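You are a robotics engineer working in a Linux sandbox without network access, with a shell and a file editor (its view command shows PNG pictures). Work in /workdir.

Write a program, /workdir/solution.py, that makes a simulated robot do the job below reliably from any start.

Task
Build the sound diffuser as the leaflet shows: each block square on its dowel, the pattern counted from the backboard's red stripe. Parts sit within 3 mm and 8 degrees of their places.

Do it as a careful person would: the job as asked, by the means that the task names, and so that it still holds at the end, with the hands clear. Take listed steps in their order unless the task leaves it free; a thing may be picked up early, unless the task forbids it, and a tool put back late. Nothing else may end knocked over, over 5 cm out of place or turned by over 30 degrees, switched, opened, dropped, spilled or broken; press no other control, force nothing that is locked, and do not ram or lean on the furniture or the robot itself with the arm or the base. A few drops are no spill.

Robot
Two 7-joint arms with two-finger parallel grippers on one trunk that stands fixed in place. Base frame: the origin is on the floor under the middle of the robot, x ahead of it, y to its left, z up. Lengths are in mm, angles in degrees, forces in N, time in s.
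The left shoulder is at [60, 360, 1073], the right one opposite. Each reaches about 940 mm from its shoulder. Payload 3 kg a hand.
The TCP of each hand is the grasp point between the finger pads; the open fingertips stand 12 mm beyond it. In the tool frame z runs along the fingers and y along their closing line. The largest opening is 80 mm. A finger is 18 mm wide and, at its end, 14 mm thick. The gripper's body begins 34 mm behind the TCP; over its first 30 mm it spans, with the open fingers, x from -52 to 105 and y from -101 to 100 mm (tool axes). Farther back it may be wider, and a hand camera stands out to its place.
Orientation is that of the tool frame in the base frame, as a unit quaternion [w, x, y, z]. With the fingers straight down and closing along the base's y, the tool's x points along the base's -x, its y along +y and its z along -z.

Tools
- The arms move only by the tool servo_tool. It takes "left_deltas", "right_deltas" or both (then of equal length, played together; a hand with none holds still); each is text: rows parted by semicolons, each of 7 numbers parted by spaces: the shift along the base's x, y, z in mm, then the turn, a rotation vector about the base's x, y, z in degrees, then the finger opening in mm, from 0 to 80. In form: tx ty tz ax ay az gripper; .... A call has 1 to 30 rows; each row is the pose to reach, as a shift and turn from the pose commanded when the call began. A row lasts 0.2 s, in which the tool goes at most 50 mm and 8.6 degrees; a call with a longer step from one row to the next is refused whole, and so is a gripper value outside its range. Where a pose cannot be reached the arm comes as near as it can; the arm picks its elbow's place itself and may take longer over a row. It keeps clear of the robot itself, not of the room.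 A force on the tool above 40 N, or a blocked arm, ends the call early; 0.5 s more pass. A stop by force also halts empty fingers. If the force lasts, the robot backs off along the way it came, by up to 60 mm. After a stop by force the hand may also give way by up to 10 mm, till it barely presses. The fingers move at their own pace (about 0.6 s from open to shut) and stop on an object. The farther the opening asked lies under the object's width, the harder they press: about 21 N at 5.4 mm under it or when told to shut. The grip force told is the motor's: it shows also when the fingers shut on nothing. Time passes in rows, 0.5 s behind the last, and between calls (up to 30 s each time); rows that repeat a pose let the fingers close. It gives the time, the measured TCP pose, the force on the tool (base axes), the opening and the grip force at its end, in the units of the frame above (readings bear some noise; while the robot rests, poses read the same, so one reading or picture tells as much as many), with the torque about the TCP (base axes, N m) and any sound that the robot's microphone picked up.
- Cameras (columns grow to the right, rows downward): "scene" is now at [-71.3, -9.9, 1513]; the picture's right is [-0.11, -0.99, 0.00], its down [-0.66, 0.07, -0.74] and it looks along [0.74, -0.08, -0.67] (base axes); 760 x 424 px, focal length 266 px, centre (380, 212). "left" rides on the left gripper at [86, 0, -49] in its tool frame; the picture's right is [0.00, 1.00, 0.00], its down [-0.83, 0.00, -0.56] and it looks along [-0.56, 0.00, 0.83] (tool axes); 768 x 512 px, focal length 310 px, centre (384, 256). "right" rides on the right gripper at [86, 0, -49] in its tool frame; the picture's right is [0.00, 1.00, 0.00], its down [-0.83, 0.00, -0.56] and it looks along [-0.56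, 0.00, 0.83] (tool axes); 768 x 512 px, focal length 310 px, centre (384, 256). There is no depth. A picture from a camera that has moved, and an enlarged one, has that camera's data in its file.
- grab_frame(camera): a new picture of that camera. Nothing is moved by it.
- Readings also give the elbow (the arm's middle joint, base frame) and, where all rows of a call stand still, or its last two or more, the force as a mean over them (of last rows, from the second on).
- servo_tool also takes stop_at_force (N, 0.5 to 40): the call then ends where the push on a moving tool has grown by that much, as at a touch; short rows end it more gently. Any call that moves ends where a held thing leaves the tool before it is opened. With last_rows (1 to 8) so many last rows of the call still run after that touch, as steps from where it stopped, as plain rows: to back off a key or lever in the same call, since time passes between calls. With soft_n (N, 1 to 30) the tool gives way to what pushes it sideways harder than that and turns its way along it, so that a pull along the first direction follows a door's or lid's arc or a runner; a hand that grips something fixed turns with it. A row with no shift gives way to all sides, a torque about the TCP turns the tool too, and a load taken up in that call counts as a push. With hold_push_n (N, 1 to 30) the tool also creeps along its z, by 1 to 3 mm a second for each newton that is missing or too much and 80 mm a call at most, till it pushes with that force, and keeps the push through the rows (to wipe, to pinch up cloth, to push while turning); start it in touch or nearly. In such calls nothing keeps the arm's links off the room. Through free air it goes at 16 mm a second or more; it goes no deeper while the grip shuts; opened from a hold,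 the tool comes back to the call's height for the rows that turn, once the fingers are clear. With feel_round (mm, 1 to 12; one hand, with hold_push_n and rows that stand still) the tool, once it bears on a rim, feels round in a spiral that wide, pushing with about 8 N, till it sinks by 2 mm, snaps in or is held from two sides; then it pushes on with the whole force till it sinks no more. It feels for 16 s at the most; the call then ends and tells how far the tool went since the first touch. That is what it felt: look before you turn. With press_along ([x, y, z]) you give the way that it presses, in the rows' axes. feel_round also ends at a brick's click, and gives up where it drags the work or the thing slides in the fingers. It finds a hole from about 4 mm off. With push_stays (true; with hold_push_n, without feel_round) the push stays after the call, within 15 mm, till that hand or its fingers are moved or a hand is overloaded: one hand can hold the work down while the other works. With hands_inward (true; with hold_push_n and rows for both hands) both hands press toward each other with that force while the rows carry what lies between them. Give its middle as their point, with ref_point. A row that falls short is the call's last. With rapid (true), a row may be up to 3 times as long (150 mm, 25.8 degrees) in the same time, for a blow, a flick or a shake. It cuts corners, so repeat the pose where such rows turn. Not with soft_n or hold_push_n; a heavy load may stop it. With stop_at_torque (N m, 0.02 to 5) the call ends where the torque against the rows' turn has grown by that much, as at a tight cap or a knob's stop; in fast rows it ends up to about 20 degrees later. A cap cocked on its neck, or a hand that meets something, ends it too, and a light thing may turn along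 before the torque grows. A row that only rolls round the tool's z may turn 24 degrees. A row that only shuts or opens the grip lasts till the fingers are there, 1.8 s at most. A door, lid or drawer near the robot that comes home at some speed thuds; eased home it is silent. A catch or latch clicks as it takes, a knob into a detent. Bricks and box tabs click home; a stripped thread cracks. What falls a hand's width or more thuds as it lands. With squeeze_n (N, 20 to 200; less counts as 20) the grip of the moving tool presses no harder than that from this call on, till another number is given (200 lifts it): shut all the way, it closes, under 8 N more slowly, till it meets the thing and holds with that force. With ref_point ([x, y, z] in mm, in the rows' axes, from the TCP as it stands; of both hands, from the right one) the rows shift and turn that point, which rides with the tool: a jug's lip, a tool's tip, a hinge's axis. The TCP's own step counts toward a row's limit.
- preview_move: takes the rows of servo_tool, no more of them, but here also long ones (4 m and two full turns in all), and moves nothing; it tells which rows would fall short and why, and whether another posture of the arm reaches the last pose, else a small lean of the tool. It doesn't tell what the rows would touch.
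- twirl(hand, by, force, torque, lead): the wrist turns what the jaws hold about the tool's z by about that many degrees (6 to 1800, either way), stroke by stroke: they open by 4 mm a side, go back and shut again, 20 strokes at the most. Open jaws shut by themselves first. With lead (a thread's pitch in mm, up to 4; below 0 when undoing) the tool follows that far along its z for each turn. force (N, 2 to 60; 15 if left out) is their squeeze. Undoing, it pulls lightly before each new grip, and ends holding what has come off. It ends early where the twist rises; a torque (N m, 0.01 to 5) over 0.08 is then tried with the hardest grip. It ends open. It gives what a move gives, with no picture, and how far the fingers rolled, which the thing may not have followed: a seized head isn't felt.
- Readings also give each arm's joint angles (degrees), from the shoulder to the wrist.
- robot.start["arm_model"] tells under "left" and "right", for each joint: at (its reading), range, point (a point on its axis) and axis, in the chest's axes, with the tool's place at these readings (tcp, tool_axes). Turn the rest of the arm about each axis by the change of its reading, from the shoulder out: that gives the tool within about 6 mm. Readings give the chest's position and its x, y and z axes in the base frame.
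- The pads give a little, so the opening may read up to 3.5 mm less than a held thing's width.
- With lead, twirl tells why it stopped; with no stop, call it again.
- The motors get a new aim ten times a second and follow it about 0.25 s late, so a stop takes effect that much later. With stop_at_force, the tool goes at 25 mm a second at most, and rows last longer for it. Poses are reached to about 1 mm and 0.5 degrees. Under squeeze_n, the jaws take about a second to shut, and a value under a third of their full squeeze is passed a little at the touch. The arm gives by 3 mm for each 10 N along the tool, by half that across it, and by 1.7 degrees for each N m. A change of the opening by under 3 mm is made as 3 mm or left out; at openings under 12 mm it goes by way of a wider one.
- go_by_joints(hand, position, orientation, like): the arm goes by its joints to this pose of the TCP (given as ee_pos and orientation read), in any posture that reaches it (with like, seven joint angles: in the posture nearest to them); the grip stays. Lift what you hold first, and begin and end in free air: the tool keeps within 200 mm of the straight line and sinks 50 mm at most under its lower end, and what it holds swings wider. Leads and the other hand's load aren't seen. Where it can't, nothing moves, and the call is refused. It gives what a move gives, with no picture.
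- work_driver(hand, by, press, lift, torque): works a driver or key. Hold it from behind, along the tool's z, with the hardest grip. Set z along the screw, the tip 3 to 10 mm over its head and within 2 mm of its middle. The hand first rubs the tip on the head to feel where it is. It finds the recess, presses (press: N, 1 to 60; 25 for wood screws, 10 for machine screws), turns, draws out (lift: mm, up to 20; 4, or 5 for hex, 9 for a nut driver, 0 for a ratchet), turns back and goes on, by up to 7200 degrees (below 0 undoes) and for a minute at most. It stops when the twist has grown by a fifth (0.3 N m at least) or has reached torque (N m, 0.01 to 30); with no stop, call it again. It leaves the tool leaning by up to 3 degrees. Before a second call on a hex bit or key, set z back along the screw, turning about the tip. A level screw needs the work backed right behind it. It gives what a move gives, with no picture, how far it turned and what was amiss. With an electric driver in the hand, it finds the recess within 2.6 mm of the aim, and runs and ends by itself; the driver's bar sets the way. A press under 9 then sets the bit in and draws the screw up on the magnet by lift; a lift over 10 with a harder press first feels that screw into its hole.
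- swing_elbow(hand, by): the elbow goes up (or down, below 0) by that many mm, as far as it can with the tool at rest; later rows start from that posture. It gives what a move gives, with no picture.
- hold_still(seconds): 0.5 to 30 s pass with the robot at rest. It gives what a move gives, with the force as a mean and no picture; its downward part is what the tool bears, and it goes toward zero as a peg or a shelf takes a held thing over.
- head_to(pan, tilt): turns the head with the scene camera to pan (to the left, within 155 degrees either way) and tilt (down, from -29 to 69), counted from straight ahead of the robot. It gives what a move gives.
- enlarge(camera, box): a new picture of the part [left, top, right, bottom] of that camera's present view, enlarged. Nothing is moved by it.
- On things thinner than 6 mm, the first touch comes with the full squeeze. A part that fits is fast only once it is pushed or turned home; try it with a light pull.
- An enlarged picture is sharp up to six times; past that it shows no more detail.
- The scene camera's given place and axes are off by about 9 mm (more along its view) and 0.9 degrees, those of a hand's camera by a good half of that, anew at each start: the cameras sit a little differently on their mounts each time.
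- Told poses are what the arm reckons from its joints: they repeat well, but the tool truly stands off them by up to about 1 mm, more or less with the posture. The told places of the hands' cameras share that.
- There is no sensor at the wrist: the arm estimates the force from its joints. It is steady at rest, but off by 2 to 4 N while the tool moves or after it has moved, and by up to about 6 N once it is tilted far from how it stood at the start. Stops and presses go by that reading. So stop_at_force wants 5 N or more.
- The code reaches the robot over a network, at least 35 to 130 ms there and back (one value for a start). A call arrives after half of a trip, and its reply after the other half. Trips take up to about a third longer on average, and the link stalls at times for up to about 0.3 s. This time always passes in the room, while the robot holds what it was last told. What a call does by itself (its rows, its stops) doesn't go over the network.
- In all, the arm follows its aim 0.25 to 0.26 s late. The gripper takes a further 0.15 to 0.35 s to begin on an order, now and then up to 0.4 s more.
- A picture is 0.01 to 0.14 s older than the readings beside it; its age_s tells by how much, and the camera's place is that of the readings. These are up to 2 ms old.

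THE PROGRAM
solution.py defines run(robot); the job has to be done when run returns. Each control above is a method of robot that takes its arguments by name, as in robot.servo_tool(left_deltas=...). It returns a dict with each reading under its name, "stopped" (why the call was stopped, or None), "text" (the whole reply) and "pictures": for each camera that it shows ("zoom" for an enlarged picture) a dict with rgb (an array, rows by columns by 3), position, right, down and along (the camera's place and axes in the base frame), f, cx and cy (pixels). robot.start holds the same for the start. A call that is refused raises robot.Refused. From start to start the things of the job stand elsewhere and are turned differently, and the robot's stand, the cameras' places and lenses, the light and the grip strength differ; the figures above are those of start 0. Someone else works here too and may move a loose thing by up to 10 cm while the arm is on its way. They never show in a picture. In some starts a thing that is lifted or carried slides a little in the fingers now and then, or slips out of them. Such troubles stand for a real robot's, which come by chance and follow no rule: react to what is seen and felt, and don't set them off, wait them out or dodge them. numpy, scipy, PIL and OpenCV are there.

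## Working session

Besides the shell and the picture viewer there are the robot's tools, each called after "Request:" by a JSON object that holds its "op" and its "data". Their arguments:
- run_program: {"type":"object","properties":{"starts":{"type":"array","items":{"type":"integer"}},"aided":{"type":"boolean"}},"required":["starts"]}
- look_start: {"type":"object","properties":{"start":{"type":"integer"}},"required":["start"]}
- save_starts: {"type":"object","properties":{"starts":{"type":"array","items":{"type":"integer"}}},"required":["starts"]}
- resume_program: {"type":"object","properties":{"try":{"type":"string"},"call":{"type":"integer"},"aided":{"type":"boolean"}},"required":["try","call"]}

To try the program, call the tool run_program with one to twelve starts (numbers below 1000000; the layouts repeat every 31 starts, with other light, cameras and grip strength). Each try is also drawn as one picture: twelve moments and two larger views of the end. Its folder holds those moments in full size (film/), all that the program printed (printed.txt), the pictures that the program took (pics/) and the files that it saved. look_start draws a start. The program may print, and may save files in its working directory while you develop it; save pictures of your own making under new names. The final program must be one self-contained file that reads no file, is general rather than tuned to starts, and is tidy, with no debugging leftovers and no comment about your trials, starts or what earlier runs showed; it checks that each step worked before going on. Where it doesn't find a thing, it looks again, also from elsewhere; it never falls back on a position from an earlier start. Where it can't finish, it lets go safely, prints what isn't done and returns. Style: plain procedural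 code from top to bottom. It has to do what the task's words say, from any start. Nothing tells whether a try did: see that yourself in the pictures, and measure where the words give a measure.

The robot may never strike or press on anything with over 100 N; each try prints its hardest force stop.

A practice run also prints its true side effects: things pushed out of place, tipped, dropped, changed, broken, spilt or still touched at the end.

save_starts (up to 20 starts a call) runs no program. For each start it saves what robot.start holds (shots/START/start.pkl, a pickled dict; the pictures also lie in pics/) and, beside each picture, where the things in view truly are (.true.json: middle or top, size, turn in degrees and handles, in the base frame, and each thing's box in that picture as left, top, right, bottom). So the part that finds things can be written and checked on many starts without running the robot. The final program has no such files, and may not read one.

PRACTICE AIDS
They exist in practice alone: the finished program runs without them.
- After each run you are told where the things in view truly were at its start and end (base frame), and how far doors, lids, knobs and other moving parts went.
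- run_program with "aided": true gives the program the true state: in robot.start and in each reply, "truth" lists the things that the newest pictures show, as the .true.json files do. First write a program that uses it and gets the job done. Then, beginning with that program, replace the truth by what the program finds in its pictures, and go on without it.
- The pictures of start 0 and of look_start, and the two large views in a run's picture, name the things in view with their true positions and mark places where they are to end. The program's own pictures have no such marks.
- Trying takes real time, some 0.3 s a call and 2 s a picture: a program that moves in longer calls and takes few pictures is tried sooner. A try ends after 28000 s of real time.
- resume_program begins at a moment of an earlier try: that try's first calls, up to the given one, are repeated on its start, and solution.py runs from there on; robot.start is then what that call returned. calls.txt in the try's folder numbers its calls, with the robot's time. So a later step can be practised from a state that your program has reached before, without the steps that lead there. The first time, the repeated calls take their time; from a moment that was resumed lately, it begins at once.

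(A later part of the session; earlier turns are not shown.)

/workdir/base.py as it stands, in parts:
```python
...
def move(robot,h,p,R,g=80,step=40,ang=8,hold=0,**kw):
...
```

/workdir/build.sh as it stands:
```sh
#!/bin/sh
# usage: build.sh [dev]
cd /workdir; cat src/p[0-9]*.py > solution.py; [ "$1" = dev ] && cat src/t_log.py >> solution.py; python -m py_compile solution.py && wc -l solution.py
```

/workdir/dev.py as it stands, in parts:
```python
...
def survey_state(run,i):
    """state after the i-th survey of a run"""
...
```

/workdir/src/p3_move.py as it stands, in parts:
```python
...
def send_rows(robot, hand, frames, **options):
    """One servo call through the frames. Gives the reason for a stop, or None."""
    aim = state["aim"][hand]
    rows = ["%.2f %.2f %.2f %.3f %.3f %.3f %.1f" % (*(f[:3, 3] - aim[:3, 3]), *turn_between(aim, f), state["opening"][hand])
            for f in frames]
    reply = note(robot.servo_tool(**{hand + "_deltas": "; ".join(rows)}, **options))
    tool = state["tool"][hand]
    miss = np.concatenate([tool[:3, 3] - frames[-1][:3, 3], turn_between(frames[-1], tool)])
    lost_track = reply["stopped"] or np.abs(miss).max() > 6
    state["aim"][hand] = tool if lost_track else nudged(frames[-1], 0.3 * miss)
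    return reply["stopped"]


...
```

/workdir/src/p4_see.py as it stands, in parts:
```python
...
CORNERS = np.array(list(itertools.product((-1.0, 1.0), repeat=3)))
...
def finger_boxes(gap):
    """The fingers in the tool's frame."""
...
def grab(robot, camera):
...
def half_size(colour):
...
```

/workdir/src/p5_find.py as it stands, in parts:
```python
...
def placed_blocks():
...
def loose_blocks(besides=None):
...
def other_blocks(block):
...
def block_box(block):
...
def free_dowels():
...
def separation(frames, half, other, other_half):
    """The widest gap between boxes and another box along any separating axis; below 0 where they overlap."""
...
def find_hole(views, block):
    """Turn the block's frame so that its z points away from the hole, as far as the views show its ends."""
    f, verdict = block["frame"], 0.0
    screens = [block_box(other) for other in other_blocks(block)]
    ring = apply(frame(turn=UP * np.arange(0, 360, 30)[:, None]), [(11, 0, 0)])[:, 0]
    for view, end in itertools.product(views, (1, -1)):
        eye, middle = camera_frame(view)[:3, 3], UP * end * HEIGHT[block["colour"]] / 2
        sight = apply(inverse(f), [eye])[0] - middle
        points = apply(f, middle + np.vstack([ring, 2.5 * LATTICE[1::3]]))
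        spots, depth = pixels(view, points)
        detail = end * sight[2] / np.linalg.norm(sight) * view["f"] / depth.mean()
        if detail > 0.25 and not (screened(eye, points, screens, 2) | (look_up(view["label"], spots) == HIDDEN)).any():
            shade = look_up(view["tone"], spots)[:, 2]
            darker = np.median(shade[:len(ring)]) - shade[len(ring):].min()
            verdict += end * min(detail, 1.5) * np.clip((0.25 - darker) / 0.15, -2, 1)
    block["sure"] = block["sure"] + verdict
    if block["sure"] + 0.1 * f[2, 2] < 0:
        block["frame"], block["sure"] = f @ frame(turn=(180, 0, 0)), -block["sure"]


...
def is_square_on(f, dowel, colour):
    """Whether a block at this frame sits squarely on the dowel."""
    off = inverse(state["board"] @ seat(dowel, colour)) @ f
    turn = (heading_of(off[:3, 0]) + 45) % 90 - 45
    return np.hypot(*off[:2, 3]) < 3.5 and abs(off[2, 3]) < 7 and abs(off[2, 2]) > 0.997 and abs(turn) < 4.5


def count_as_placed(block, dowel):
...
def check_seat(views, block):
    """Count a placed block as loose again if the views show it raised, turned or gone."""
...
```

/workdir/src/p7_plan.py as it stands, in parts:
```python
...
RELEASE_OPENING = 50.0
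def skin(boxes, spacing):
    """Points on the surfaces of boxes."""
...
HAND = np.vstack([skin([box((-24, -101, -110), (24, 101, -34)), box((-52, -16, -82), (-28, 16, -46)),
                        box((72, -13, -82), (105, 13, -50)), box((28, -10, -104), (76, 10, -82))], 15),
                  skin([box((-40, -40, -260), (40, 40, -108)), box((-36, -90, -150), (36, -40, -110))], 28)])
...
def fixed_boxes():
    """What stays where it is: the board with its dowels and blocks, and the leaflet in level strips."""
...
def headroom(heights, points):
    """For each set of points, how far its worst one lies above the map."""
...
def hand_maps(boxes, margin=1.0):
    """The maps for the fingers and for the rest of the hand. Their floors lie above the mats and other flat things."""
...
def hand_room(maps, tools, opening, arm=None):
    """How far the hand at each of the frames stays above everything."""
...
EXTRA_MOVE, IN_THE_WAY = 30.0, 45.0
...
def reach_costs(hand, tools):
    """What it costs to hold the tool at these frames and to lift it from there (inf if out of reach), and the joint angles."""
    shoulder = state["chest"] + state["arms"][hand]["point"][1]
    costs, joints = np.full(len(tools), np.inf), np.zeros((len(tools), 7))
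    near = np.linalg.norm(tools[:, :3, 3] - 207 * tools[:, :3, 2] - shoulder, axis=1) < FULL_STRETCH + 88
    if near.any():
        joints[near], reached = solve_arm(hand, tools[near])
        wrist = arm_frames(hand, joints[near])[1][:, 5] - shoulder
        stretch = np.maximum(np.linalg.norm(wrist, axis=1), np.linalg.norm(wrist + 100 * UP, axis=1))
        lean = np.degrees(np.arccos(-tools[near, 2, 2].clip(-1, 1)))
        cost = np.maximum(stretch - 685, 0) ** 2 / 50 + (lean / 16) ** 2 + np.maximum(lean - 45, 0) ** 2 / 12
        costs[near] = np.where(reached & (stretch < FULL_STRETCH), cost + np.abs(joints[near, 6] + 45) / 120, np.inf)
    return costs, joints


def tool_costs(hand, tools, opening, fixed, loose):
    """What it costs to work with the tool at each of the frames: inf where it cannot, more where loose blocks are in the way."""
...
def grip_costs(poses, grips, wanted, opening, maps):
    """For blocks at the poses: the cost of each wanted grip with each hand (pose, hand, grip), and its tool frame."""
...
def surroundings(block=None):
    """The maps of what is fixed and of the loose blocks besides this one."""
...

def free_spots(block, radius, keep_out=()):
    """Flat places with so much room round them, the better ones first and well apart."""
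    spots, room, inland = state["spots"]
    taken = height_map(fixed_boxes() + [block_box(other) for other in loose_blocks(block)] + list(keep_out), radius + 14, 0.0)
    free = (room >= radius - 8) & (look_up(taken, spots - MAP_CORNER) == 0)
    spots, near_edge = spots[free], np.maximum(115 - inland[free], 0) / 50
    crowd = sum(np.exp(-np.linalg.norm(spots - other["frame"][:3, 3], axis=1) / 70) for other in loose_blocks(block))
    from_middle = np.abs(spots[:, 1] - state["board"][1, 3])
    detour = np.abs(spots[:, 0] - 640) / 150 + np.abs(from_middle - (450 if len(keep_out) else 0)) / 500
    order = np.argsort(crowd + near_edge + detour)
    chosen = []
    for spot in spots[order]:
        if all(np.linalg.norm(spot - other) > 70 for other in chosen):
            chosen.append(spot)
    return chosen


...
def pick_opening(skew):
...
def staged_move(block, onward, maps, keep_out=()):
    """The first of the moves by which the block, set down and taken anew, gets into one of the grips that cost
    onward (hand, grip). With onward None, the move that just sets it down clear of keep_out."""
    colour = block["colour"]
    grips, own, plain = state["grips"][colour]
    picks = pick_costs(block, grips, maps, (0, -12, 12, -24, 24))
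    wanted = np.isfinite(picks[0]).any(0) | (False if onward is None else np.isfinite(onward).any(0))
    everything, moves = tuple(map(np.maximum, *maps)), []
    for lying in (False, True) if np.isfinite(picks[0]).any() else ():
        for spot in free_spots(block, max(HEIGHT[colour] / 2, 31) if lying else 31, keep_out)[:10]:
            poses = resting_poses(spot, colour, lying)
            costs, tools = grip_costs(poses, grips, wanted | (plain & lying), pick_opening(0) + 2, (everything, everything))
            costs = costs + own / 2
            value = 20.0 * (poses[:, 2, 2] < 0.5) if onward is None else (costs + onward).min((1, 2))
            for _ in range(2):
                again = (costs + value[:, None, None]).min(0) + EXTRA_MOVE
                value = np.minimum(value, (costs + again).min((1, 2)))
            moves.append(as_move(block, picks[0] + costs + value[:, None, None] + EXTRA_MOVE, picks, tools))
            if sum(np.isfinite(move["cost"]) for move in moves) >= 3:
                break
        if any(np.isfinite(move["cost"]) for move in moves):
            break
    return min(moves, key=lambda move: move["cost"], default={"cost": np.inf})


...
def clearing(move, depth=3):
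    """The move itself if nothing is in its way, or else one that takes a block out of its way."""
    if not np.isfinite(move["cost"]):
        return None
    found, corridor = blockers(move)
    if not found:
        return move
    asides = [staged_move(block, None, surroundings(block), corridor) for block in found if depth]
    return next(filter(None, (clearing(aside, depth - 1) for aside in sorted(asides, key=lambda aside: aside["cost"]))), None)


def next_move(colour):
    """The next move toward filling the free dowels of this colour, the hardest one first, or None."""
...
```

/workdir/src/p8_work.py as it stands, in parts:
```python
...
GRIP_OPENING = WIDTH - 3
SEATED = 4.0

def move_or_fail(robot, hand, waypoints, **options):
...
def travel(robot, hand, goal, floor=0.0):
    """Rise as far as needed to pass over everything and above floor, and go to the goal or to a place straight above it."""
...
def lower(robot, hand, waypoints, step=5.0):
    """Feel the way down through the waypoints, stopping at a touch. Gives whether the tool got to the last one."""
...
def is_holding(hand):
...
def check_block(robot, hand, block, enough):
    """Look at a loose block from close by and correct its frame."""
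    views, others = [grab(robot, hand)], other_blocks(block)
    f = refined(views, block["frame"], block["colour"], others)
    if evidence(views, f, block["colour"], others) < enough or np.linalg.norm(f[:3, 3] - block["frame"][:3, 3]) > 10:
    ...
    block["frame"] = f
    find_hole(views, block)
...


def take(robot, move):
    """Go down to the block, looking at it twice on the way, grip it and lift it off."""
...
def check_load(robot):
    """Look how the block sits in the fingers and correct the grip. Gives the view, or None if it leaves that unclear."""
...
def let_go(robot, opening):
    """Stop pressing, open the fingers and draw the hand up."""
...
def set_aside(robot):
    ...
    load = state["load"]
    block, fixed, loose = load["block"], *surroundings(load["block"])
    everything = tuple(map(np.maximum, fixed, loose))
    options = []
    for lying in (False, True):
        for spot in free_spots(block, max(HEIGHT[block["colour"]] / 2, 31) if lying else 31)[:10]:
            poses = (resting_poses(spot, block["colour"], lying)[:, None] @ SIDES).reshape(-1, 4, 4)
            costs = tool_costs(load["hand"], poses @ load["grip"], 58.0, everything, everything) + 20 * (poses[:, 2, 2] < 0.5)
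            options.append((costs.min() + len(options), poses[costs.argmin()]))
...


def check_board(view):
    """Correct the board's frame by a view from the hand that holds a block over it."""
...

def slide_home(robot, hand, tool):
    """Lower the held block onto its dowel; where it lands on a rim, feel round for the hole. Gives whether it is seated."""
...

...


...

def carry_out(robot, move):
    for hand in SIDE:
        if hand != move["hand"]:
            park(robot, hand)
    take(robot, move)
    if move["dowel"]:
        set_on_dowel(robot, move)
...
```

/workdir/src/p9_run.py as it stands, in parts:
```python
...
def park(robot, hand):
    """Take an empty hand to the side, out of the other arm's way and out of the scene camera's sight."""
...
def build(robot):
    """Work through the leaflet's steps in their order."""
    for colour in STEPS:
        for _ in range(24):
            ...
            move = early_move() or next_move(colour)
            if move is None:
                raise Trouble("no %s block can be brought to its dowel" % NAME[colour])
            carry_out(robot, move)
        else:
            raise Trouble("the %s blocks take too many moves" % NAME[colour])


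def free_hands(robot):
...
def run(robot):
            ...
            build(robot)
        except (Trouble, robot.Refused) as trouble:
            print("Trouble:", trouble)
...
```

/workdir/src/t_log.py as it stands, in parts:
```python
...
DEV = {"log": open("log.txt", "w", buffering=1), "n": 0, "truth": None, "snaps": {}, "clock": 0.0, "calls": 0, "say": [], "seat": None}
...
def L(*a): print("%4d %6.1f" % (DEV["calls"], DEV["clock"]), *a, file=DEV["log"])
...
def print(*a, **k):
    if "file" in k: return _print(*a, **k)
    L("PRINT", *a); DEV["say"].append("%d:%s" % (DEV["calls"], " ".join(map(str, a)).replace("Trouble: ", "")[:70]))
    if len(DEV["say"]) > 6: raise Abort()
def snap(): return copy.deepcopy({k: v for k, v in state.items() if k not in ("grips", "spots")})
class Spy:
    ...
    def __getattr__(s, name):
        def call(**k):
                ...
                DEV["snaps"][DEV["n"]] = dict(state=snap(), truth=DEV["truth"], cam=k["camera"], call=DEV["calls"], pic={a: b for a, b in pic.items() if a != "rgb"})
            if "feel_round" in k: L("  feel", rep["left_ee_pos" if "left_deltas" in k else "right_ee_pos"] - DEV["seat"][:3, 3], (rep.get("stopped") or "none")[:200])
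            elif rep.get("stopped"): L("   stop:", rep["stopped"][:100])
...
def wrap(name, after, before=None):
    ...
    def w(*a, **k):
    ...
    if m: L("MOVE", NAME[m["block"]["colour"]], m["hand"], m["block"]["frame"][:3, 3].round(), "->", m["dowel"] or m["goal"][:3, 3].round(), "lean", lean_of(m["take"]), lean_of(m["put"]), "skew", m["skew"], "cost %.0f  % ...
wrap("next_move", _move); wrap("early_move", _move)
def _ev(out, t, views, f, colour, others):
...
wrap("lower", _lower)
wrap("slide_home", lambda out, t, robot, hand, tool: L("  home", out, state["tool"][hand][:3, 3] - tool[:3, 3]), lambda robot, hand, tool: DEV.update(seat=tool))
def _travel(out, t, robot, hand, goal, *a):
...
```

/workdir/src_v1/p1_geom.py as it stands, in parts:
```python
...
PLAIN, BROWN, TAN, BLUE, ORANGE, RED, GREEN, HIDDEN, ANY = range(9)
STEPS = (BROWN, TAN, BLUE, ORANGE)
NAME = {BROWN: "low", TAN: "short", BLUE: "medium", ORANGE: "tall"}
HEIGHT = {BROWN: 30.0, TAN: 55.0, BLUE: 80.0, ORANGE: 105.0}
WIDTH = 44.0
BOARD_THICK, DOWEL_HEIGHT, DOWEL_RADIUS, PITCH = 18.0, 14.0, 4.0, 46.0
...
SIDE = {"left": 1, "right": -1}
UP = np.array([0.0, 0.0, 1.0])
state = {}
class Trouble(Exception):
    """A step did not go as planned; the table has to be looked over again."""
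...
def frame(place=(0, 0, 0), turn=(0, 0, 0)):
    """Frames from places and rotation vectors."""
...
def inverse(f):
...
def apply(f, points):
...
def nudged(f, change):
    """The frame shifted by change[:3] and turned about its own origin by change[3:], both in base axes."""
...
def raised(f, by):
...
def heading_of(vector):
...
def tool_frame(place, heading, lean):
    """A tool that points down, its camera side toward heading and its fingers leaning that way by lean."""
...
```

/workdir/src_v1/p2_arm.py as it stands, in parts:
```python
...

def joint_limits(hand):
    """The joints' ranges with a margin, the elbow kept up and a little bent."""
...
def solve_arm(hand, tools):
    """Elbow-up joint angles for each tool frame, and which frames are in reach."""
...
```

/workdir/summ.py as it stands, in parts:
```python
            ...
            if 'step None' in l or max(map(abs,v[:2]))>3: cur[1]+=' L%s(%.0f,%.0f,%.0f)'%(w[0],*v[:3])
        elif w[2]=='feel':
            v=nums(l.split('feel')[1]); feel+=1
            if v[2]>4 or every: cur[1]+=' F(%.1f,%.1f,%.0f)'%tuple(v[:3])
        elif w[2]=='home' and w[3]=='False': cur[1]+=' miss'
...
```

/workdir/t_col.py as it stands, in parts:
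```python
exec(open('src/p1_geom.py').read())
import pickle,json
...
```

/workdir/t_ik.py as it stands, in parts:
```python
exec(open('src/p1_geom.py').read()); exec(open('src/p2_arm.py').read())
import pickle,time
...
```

View /workdir/start0/pics/000_scene.png

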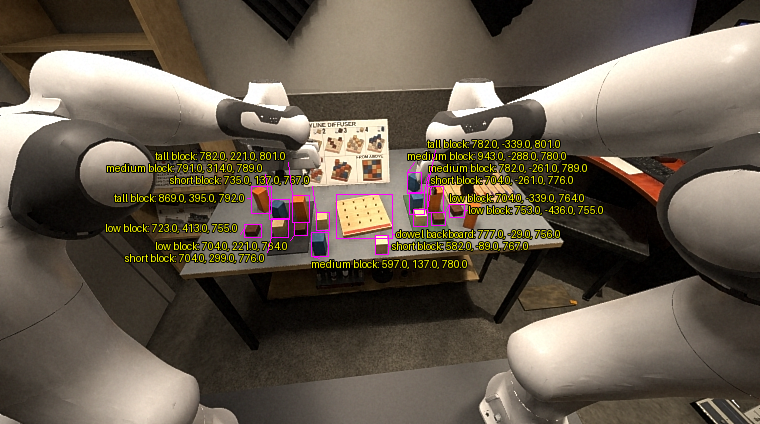

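```bash
cd /workdir && cp -r src src_v2 && python - <<'EOF'
import re
def sub(path, a, b):
    s=open(path).read(); assert s.count(a)==1, (path, a, s.count(a)); open(path,'w').write(s.replace(a,b))

sub('src/p3_move.py','''    lost_track = reply["stopped"] or np.abs(miss).max() > 6
''','''    lost_track = reply["stopped"] or np.abs(miss).max() > (6 if options else 1.5)
''')

sub('src/p8_work.py','SEATED = 4.0','SEATED = 7.0')
s=open('src/p8_work.py').read()
a=s.index('def slide_home'); b=s.index('def carry_out')
s=s[:a]+'''def way_in(tool, dowel):
    """Waypoints from above the neighbouring blocks to just over the dowel, for a tool frame that seats the block.
    Each neighbour's top edge is passed with a little extra room."""
    offsets = []
    for colour in STEPS[::-1]:
        steps = [np.subtract(dowel, block["dowel"]) for block in placed_blocks() if block["colour"] == colour]
        steps = [step if 0 in step else 0.4 * step for step in steps if np.abs(step).max() == 1]
        if steps:
            across, along = 1.5 * np.clip(np.sum(steps, 0), -1, 1)
            offsets += [(along, across, HEIGHT[colour] + above) for above in (9, -5)]
    offsets += [(0, 0, DOWEL_HEIGHT + 9), (0, 0, DOWEL_HEIGHT + 5)]
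    return [nudged(tool, (*state["board"][:3, :3] @ offset, 0, 0, 0)) for offset in offsets]


def slide_home(robot, hand, tool, waypoints):
    """Lower the held block onto its dowel; where it stays on the tip, press a little, then feel round for the hole.
    Gives whether it is seated."""
    def height():
        return state["tool"][hand][2, 3] - tool[2, 3]

    if lower(robot, hand, waypoints):
        lower(robot, hand, [raised(tool, -4)], step=3.0)
    for options in ({}, {"feel_round": 3.5}):
        if SEATED < height() < DOWEL_HEIGHT + 6 and is_holding(hand):
            send_rows(robot, hand, [state["aim"][hand]] * 8, hold_push_n=8, press_along=[0, 0, -1], **options)
    return is_holding(hand) and height() < SEATED and np.linalg.norm(state["tool"][hand][:2, 3] - tool[:2, 3]) < 5


def set_on_dowel(robot, move):
    hand, block, dowel, load = move["hand"], move["block"], move["dowel"], state["load"]
    within = inverse(state["board"]) @ move["goal"]

    def aim():
        view = check_load(robot)
        if view is None:
            raise Trouble("it is unclear how the %s block sits in the fingers" % NAME[block["colour"]])
        check_board(view)
        tool = state["board"] @ within @ load["grip"]
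        if hand_room(hand_maps(fixed_boxes(), 0.0), tool[None], WIDTH)[0] < -2 or not solve_arm(hand, tool[None])[1][0]:
            raise Trouble("the %s block has slid too far in the fingers" % NAME[block["colour"]])
        waypoints = way_in(tool, dowel)
        if not lower(robot, hand, [raised(waypoints[0], 1), waypoints[0]]):
            raise Trouble("the hand did not get over the dowel")
        return tool, waypoints

    travel(robot, hand, raised(way_in(move["put"], dowel)[0], 12))
    aim()
    for _ in range(4):
        tool, waypoints = aim()
        if slide_home(robot, hand, tool, waypoints[1:]):
            break
        move_or_fail(robot, hand, [raised(state["tool"][hand], waypoints[0][2, 3] - state["tool"][hand][2, 3])], step=8.0)
    else:
        raise Trouble("the %s block does not go onto its dowel" % NAME[block["colour"]])
    let_go(robot, RELEASE_OPENING)
    count_as_placed(block, dowel)
    check_seat([grab(robot, hand)], block)
    if not block["dowel"]:
        raise Trouble("the %s block does not sit squarely" % NAME[block["colour"]])


'''+s[b:]
open('src/p8_work.py','w').write(s)

sub('src/p5_find.py','''            darker = np.median(shade[:len(ring)]) - shade[len(ring):].min()''','''            darker = shade[:len(ring)].min() - shade[len(ring):].min()''')
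sub('src/p5_find.py','''    return np.hypot(*off[:2, 3]) < 3.5 and abs(off[2, 3]) < 7 and abs(off[2, 2]) > 0.997 and abs(turn) < 4.5''',
'''    return np.hypot(*off[:2, 3]) < 5.5 and abs(off[2, 3]) < 7 and abs(off[2, 2]) > 0.99 and abs(turn) < 6.5''')
sub('src/t_log.py','''wrap("slide_home", lambda out, t, robot, hand, tool: L("  home", out, state["tool"][hand][:3, 3] - tool[:3, 3]), lambda robot, hand, tool: DEV.update(seat=tool))''',
'''wrap("slide_home", lambda out, t, robot, hand, tool, w: L("  home", out, state["tool"][hand][:3, 3] - tool[:3, 3]), lambda robot, hand, tool, w: DEV.update(seat=tool))''')
sub('src/t_log.py','''if "feel_round" in k: L("  feel",''','''if "hold_push_n" in k: L("  feel" if "feel_round" in k else "  press",''')
EOF
cat t_hole.py | head -40; grep -n "UNSEATED\|seated False" -B3 runs/015_start95/log.txt | head -20
```

```text
from dev import *
rows=[]
for s in [25,12,3]:
    D=pickle.load(open(f'runs/009_start{s}/survey.pkl','rb')); init(D['start'])
    V=[make_view(l['cam'],l['pic']) for l in D['log'][1:]]
    state['mount'],b,B=pickle.load(open(f'runs/009_start{s}/cal.pkl','rb'))
    tops=[]
    for x in B:
        f=x['frame']; h=HEIGHT[x['colour']]/2
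        for end in (1,-1):
            ims=[]
            for v in V:
                eye=apply(inverse(f),[camera_frame(v)[:3,3]])[0]-[0,0,end*h]; cos=end*eye[2]/np.linalg.norm(eye)
                g=np.stack(np.meshgrid(np.linspace(-24,24,96),np.linspace(-24,24,96),[end*h]),-1).reshape(-1,3)
                sp,d=pixels(v,apply(f,g))
                c=apply(f,[[0,0,end*h]])
                if cos<0.2 or look_up(v['label'],pixels(v,c)[0])[0]==HIDDEN or screened(camera_frame(v)[:3,3],c,[block_box(o) for o in B if o is not x],1)[0]: continue
                im=cv2.remap(v['sharp'],np.float32(sp.reshape(96,96,2)),None,cv2.INTER_CUBIC)[...,::-1]
                im=np.clip(im*130/np.median(im.max(2)),0,255).astype(np.uint8).copy(); cv2.putText(im,'%.1f %.1f'%(cos,v['f']/d.mean()),(2,10),0,.35,(255,255,255)); ims.append(im)
            if abs(f[2,2])<0.7: rows.append(ims[:12]); print(s,NAME[x['colour']],f[:3,3].round(),(end*f[:3,2]).round(2),len(ims))
            elif ims: tops.append(ims[-1])
    rows.append(tops[:12])
cv2.imwrite('pics/a.png',np.vstack([np.hstack(r+[np.zeros((96,96,3),np.uint8)]*(12-len(r))) for r in rows]))
189- 322  632.5   lower [-0.2 -0.7 14.6] [ 0.   0.1 -0. ] step 3.0
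190- 323  650.3   feel [-2.8  1.4 -1.6] none
191- 323  650.3   home True [-2.8  1.4 -1.6]
192: 328  655.4   seated False [700.3 146.  796.9] err [ 0.3 -0.  -1.1] dyaw -0.2 tilt 0
```

```bash
cd /workdir && export OMP_NUM_THREADS=1 OPENBLAS_NUM_THREADS=1 && cat > t_tmp.py <<'EOF'
from dev import *
survey_state('015_start119',-2)
b=loose_blocks()[0]; print(b['frame'], b['sure'])
maps=surroundings(b); grips=state['grips'][b['colour']][0]
for sk in (0,12,-12,24,-24,30,-30,35,-35,40,-40,45,-45,55,-55):
    poses=nudged(b['frame'],[(0,0,0,0,0,sk)])
    c,t=grip_costs(poses,grips,np.ones(len(grips),bool),min(pick_opening(sk),80),maps)
    i=np.unravel_index(c.argmin(),c.shape)
    print(sk,c.min(),np.isfinite(c).sum(), np.degrees(np.arccos(-t[i][2,2])), grips[i[2]][:3,3])
EOF
python t_tmp.py
```

```text
[[   1.      0.     -0.09  934.75]
 [   0.09    0.      1.   -276.59]
 [   0.     -1.      0.    762.62]
 [   0.      0.      0.      1.  ]] 8.837942681241794
0 inf 0 90.00037508112977 [  0.    0.  -45.5]
12 inf 0 90.00037508112977 [  0.    0.  -45.5]
-12 inf 0 90.00037508112977 [  0.    0.  -45.5]
24 inf 0 90.00037508112977 [  0.    0.  -45.5]
-24 inf 0 90.00037508112977 [  0.    0.  -45.5]
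30 inf 0 90.00037508112977 [  0.    0.  -45.5]
-30 inf 0 90.00037508112977 [  0.    0.  -45.5]
35 inf 0 90.00037508112977 [  0.    0.  -45.5]
-35 inf 0 90.00037508112977 [  0.    0.  -45.5]
40 22.745815914664437 2 44.99962491933443 [13.   0.  45.5]
-40 21.21113859182902 4 45.00037508159394 [-13.    0.  -45.5]
45 14.568711143182995 16 44.99962491933443 [13.   0.  45.5]
-45 13.995425523697225 11 45.00037508159394 [-13.    0.  -45.5]
55 6.763665633063217 30 37.4996249194752 [13.   0.  45.5]
-55 6.440663951536995 12 30.000375081933747 [ 13.    0.  -45.5]
```

```bash
cd /workdir && python - <<'EOF'
def sub(path, a, b):
    s=open(path).read(); assert s.count(a)==1, (path, a, s.count(a)); open(path,'w').write(s.replace(a,b))

sub('src/p7_plan.py','''def free_spots(''','''def everything(block=None):
    """The same with all that is besides this block taken as fixed."""
    return 2 * (tuple(map(np.maximum, *surroundings(block))),)


def free_spots(''')
sub('src/p7_plan.py','''    everything, moves = tuple(map(np.maximum, *maps)), []
''','''    around, moves = everything(block), []
''')
sub('src/p7_plan.py','''pick_opening(0) + 2, (everything, everything))''','''pick_opening(0) + 2, around)''')
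sub('src/p7_plan.py','''    asides = [staged_move(block, None, surroundings(block), corridor) for block in found if depth]
    return next(filter(None, (clearing(aside, depth - 1) for aside in sorted(asides, key=lambda aside: aside["cost"]))), None)
''','''    for maps in (everything, surroundings) if depth else ():
        asides = sorted((staged_move(block, None, maps(block), corridor) for block in found), key=lambda aside: aside["cost"])
        aside = next(filter(None, (clearing(aside, depth - 1) for aside in asides)), None)
        if aside:
            return aside
    return None
''')
s=open('src/p7_plan.py').read()
s+='''

def tug_move(colour):
    """For blocks of this colour that no grip reaches: the easiest way to hook the shut fingers behind a far corner
    of one and draw it nearer, or None."""
    moves = []
    for block, hand in itertools.product(loose_blocks(), SIDE):
        corners = apply(block["frame"], CORNERS * half_size(block["colour"]))
        top = corners[np.argsort(-corners[:, 2])[:4]]
        if block["colour"] == colour and top[0, 2] < state["table"] + 70:
            far = top[np.argsort(-np.linalg.norm(top - shoulder_of(hand), axis=1))[:2]]
            along = (far[1] - far[0]) / np.linalg.norm(far[1] - far[0])
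            outward = np.cross(along, UP) * np.sign(np.cross(along, UP) @ (far[0] - top.mean(0)))
            hooks = np.array([tool_frame(edge, heading_of(outward), lean) @ frame((15, 0, 8))
                              for edge in (far[0] + 14 * along, far[1] - 14 * along) for lean in (22, 30, 38, 46, 54)])
            ends = nudged(hooks, (*(-55 * outward), 0, 0, 0))
            costs = tool_costs(hand, hooks, 0.0, *everything()) + tool_costs(hand, ends, 0.0, *everything(block))
            best = costs.argmin()
            moves.append({"cost": costs[best], "block": block, "hand": hand, "hook": hooks[best], "end": ends[best]})
    return min((move for move in moves if np.isfinite(move["cost"])), key=lambda move: move["cost"], default=None)
'''
open('src/p7_plan.py','w').write(s)
sub('src/p7_plan.py','''    shoulder = state["chest"] + state["arms"][hand]["point"][1]
''','''    shoulder = shoulder_of(hand)
''')
sub('src/p2_arm.py','''def joint_limits(''','''def shoulder_of(hand):
    return state["chest"] + state["arms"][hand]["point"][1]


def joint_limits(''')

sub('src/p8_work.py','''    block, fixed, loose = load["block"], *surroundings(load["block"])
    everything = tuple(map(np.maximum, fixed, loose))
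    options = []
''','''    block, around, options = load["block"], everything(load["block"]), []
''')
sub('src/p8_work.py','''58.0, everything, everything)''','''58.0, *around)''')
sub('src/p8_work.py','''    """Look at a loose block from close by and correct its frame."""
    views, others = [grab(robot, hand)], other_blocks(block)
''','''    """Look at a loose block from close by, where shade and gloss mix up the warm colours, and correct its frame."""
    views, others = [grab(robot, hand)], other_blocks(block)
    if block["colour"] in WARM:
        views[0]["label"][np.isin(views[0]["label"], WARM)] = block["colour"]
''')
sub('src/p1_geom.py','''NAME = ''','''WARM = (BROWN, TAN, ORANGE)
NAME = ''')
sub('src/p8_work.py','''def carry_out(robot, move):
    for hand in SIDE:
        if hand != move["hand"]:
            park(robot, hand)
    take(robot, move)
''','''def make_way_for(robot, hand):
    for other in SIDE:
        if other != hand:
            park(robot, other)


def tug(robot, move):
    """Hook the shut fingers behind a block and draw it nearer."""
    hand = move["hand"]
    make_way_for(robot, hand)
    state["opening"][hand] = 2.0
    travel(robot, hand, raised(move["hook"], 40))
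    check_block(robot, hand, move["block"], 0.15)
    if lower(robot, hand, [raised(move["hook"], 30), move["hook"]]):
        lower(robot, hand, [move["end"]])
    move_or_fail(robot, hand, [state["aim"][hand] @ frame((6, 0, -40))], step=10.0)


def carry_out(robot, move):
    make_way_for(robot, move["hand"])
    take(robot, move)
''')
sub('src/p9_run.py','''    """Work through the leaflet's steps in their order."""
''','''    """Work through the leaflet's steps in their order, till all is done or a block had to be drawn nearer."""
''')
sub('src/p9_run.py','''            if move is None:
                raise Trouble("no %s block can be brought to its dowel" % NAME[colour])
            carry_out(robot, move)
''','''            if move is None:
                move = tug_move(colour)
                if move is None:
                    raise Trouble("no %s block can be brought to its dowel" % NAME[colour])
                return tug(robot, move)
            carry_out(robot, move)
''')
EOF
export OMP_NUM_THREADS=1 OPENBLAS_NUM_THREADS=1; cat > t_tmp.py <<'EOF'
from dev import *
survey_state('015_start119',-2)
t=time.time(); print(next_move(ORANGE), time.time()-t)
m=tug_move(ORANGE); print({k:v for k,v in m.items() if k!='block'})
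survey_state('015_start103',-2)
for i in range(8):
    t=time.time(); m=next_move(ORANGE)
    if not m: print('none'); break
    print(m['block']['frame'][:3,3],m['block']['frame'][2,2].round(1),'->',m['dowel'],m['goal'][:3,3],m['goal'][2,2].round(1),m['cost'],m['skew'],time.time()-t)
    m['block']['frame']=m['goal']
    if m['dowel']: count_as_placed(m['block'],m['dowel'])
    if not free_dowels(): break
EOF
python t_tmp.py; grep -n "" runs/015_start119/calls.txt | sed -n '544,547p;572,576p' | cut -c1-150
```

```text
None 0.3754448890686035
544:544 1149.3 s servo_tool
545:545 1149.5 s grab_frame
546:546 1154.6 s servo_tool
547:547 1155.9 s head_to
572:572 1200.3 s servo_tool
573:573 1200.4 s grab_frame
574:574 1205.4 s servo_tool
575:575 1212.0 s head_to
576:576 1212.1 s grab_frameTraceback (most recent call last):
  File "/workdir/t_tmp.py", line 4, in <module>
    m=tug_move(ORANGE); print({k:v for k,v in m.items() if k!='block'})
                                              ^^^^^^^
AttributeError: 'NoneType' object has no attribute 'items'
```

```bash
cd /workdir && export OMP_NUM_THREADS=1 OPENBLAS_NUM_THREADS=1; cat > t_tmp.py <<'EOF'
from dev import *
survey_state('015_start119',-2)
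block=loose_blocks()[0]; hand='right'
corners = apply(block["frame"], CORNERS * half_size(block["colour"]))
top = corners[np.argsort(-corners[:, 2])[:4]]
far = top[np.argsort(-np.linalg.norm(top - shoulder_of(hand), axis=1))[:2]]
print(top,far)
along = (far[1] - far[0]) / np.linalg.norm(far[1] - far[0])
outward = np.cross(along, UP) * np.sign(np.cross(along, UP) @ (far[0] - top.mean(0)))
hooks = np.array([tool_frame(edge, heading_of(outward), lean) @ frame((15, 0, 8))
                  for edge in (far[0] + 14 * along, far[1] - 14 * along) for lean in (22, 30, 38, 46, 54)])
print(hooks[:,:3,3],hooks[0])
m=everything()
print(reach_costs(hand,hooks)[0], headroom(m[0][0], apply(hooks, skin(finger_boxes(0), 8))), headroom(m[0][1], apply(hooks, HAND)) - 2)
EOF
python t_tmp.py
```

```text
[[ 952.2  -222.41  784.62]
 [ 908.36 -226.15  784.62]
 [ 961.14 -327.02  784.62]
 [ 917.3  -330.77  784.62]] [[ 952.2  -222.41  784.62]
 [ 961.14 -327.02  784.62]]
[[ 970.24 -234.92  782.82]
 [ 970.32 -234.91  785.19]
 [ 970.08 -234.93  787.55]
 [ 969.51 -234.98  789.85]
 [ 968.63 -235.05  792.05]
 [ 976.79 -311.64  782.82]
 [ 976.88 -311.63  785.19]
 [ 976.63 -311.65  787.55]
 [ 976.07 -311.7   789.85]
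 [ 975.18 -311.77  792.05]] [[   0.92    0.09    0.37  970.24]
 [   0.08   -1.      0.03 -234.92]
 [   0.37    0.     -0.93  782.82]
 [   0.      0.      0.      1.  ]]
[inf inf inf inf inf inf inf inf inf inf] [3.54 3.98 4.35 4.63 4.82 3.54 3.98 4.35 4.63 4.82] [ 7.47 12.41  5.16  6.41 -9.6  16.07 12.41  5.16 -2.22 -9.6 ]
```

```bash
cd /workdir && export OMP_NUM_THREADS=1 OPENBLAS_NUM_THREADS=1; cat > t_tmp.py <<'EOF'
import json,glob,numpy as np
for s in range(31):
    T={}
    for fn in glob.glob(f'shots/{s}/pics/*.true.json'):
        J=json.load(open(fn)); J=J['things'] if isinstance(J,dict) else J
        for t in J: T[tuple(t['centre'])]=t
    B=[t for t in T.values() if 'block' in t['name']]
    print(s,len(B),'; '.join('%s %s y%d t%d'%(t['name'][:3],t['centre'],t['yaw'],t['tilt']) for t in B if t['tilt']>20), '| far', [(t['name'][:3],*t['centre'][:2]) for t in B if t['centre'][0]>935])
EOF
python t_tmp.py
```

```text
0 15  | far [('med', 943.0, -288.0)]
1 15  | far []
2 15  | far []
3 15  | far [('tal', 948.0, 322.0)]
4 15 sho [594.0, -390.0, 774.0] y-29 t22; med [941.0, -348.0, 762.0] y-15 t90 | far [('med', 941.0, -348.0)]
5 15  | far []
6 15  | far []
7 15  | far []
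8 15  | far [('med', 942.0, -212.0)]
9 15  | far []
10 15 med [779.0, 436.0, 762.0] y81 t90 | far [('med', 950.0, 303.0), ('tal', 937.0, 466.0)]
11 15  | far [('tal', 950.0, -241.0)]
12 15 med [860.0, -426.0, 775.0] y89 t69 | far []
13 15  | far [('med', 936.0, 316.0)]
14 15  | far [('med', 943.0, 368.0), ('med', 946.0, -259.0)]
15 15  | far [('med', 951.0, 325.0)]
16 15 med [885.0, -371.0, 772.0] y-90 t79 | far []
17 15  | far [('low', 943.0, 450.0), ('med', 949.0, 312.0)]
18 15 tal [749.0, -385.0, 762.0] y153 t90 | far []
19 15 med [792.0, 438.0, 762.0] y-5 t90 | far []
20 15  | far []
21 15  | far []
22 15  | far [('low', 944.0, 361.0)]
23 15  | far []
24 15  | far [('med', 944.0, 344.0)]
25 15 med [614.0, 349.0, 762.0] y-173 t90; med [904.0, -493.0, 775.0] y-167 t90; tal [829.0, 343.0, 762.0] y-60 t90 | far []
26 15  | far []
27 15  | far [('med', 945.0, -169.0)]
28 15  | far [('med', 944.0, -226.0)]
29 15  | far []
30 15 med [760.0, 432.0, 762.0] y-65 t90 | far [('sho', 945.0, 363.0)]
```

```bash
cd /workdir && python - <<'EOF'
def sub(path, a, b):
    s=open(path).read(); assert s.count(a)==1, (path, a, s.count(a)); open(path,'w').write(s.replace(a,b))
s=open('src/p7_plan.py').read()
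s=s[:s.index('def tug_move')]+'''def turning_move(colour):
    """For lying blocks of this colour that no grip reaches: the easiest push with the shut fingers against one end
    that swings the other end nearer, or None."""
    moves = []
    for block, hand, end in itertools.product(loose_blocks(), SIDE, (1, -1)):
        f, half = block_box(block)
        if block["colour"] == colour and abs(f[2, 2]) < 0.3:
            along = end * f[:3, 2]
            outward = np.cross(UP, along) * np.sign(np.cross(UP, along) @ (f[:3, 3] - shoulder_of(hand)))
            spot = f[:3, 3] + (half[2] - 14) * along - 41 * outward + 5 * UP
            starts = np.array([tool_frame(spot, heading_of(outward), lean) for lean in (0, 15, 30, 38, 46)])
            ends = nudged(starts, (*(40 * outward), 0, 0, 0))
            costs = tool_costs(hand, starts, 0.0, *everything()) + tool_costs(hand, ends, 0.0, *everything(block))
            after = nudged(f, (*(14 * outward), *(35 * np.cross(along, outward))))
            boxes = fixed_boxes() + [block_box(other) for other in loose_blocks(block)]
            best = costs.argmin()
            if np.isfinite(costs[best]):
                cost = costs[best] + IN_THE_WAY * any(separation(after, half, *other) < 0 for other in boxes)
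                moves.append({"cost": cost, "block": block, "hand": hand, "start": starts[best], "end": ends[best]})
    return min(moves, key=lambda move: move["cost"], default=None)
'''
open('src/p7_plan.py','w').write(s)
s=open('src/p8_work.py').read()
a=s.index('def tug('); b=s.index('def carry_out')
s=s[:a]+'''def push_round(robot, move):
    """Turn a lying block by a light push against one end."""
    hand = move["hand"]
    make_way_for(robot, hand)
    state["opening"][hand] = 2.0
    travel(robot, hand, raised(move["start"], 50))
    check_block(robot, hand, move["block"], 0.15)
    if lower(robot, hand, [raised(move["start"], 40), move["start"]]):
        lower(robot, hand, [move["end"]])
    move_or_fail(robot, hand, [state["aim"][hand] @ frame((0, 0, -40))], step=10.0)


'''+s[b:]
open('src/p8_work.py','w').write(s)
sub('src/p9_run.py','tug_move(colour)','turning_move(colour)')
sub('src/p9_run.py','return tug(robot, move)','return push_round(robot, move)')
sub('src/p9_run.py','had to be drawn nearer','had to be pushed round')
EOF
export OMP_NUM_THREADS=1 OPENBLAS_NUM_THREADS=1; cat > t_tmp.py <<'EOF'
from dev import *
survey_state('015_start119',-2)
m=turning_move(ORANGE); print({k:v for k,v in m.items() if k!='block'})
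survey_state('015_start103',-2)
for i in range(8):
    t=time.time(); m=next_move(ORANGE)
    if not m: print('none'); break
    print(m['block']['frame'][:3,3],m['block']['frame'][2,2].round(1),'->',m['dowel'],m['goal'][:3,3],m['goal'][2,2].round(1),m['cost'],m['skew'],time.time()-t)
    m['block']['frame']=m['goal']
    if m['dowel']: count_as_placed(m['block'],m['dowel'])
    if not free_dowels(): break
EOF
python t_tmp.py
```

```text
{'cost': np.float64(26.845914937185647), 'hand': 'right', 'start': array([[   0.79,    0.09,    0.61,  897.18],
       [   0.07,   -1.  ,    0.05, -318.44],
       [   0.62,    0.  ,   -0.79,  767.62],
       [   0.  ,    0.  ,    0.  ,    1.  ]]), 'end': array([[   0.79,    0.09,    0.61,  937.03],
       [   0.07,   -1.  ,    0.05, -315.03],
       [   0.62,    0.  ,   -0.79,  767.62],
       [   0.  ,    0.  ,    0.  ,    1.  ]])}
[ 601.77 -396.58  761.6 ] 0.0 -> None [ 644.   -563.92  765.35] 0.0 60.36687018838532 0 8.126384735107422
[ 644.82 -439.44  761.78] -0.0 -> (1, 2) [764.96  35.01 809.81] 1.0 19.274350376021303 0 0.5256171226501465
[ 644.   -563.92  765.35] 0.0 -> (0, 1) [725.52  86.74 809.84] 1.0 27.004812542739625 0 0.31117939949035645
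```

```bash
cd /workdir && python - <<'EOF'
def sub(path, a, b):
    s=open(path).read(); assert s.count(a)==1, (path, a, s.count(a)); open(path,'w').write(s.replace(a,b))
sub('src/p9_run.py','except (Trouble, robot.Refused) as trouble:','except (Trouble, robot.Refused, ValueError, cv2.error) as trouble:')
sub('src/t_log.py','''    L("PRINT", *a);''','''    if isinstance(a[-1], Exception) and not isinstance(a[-1], Trouble): L("EXC", traceback.format_exc())
    L("PRINT", *a);''')
sub('src/t_log.py','''wrap("next_move", _move)''','''wrap("turning_move", lambda m, t, *a: L("PRINT turning", m and (m["hand"], m["block"]["frame"][:3, 3].round(), m["cost"])))
wrap("next_move", _move)''')
sub('src/t_log.py','len(DEV["say"]) > 6','len(DEV["say"]) > 8')
sub('summ.py','''        elif w[2]=='feel':
            v=nums(l.split('feel')[1]); feel+=1
            if v[2]>4 or every: cur[1]+=' F(%.1f,%.1f,%.0f)'%tuple(v[:3])''','''        elif w[2] in('feel','press'):
            v=nums(l.split(w[2])[1]); feel+=w[2]=='press'
            if v[2]>4 or every or w[2]=='feel': cur[1]+=' %s(%.1f,%.1f,%.0f)'%(w[2][0].upper(),*v[:3])''')
sub('summ.py',"'feels'","'presses'")
EOF
./build.sh dev
```

```text
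1657 solution.py
```

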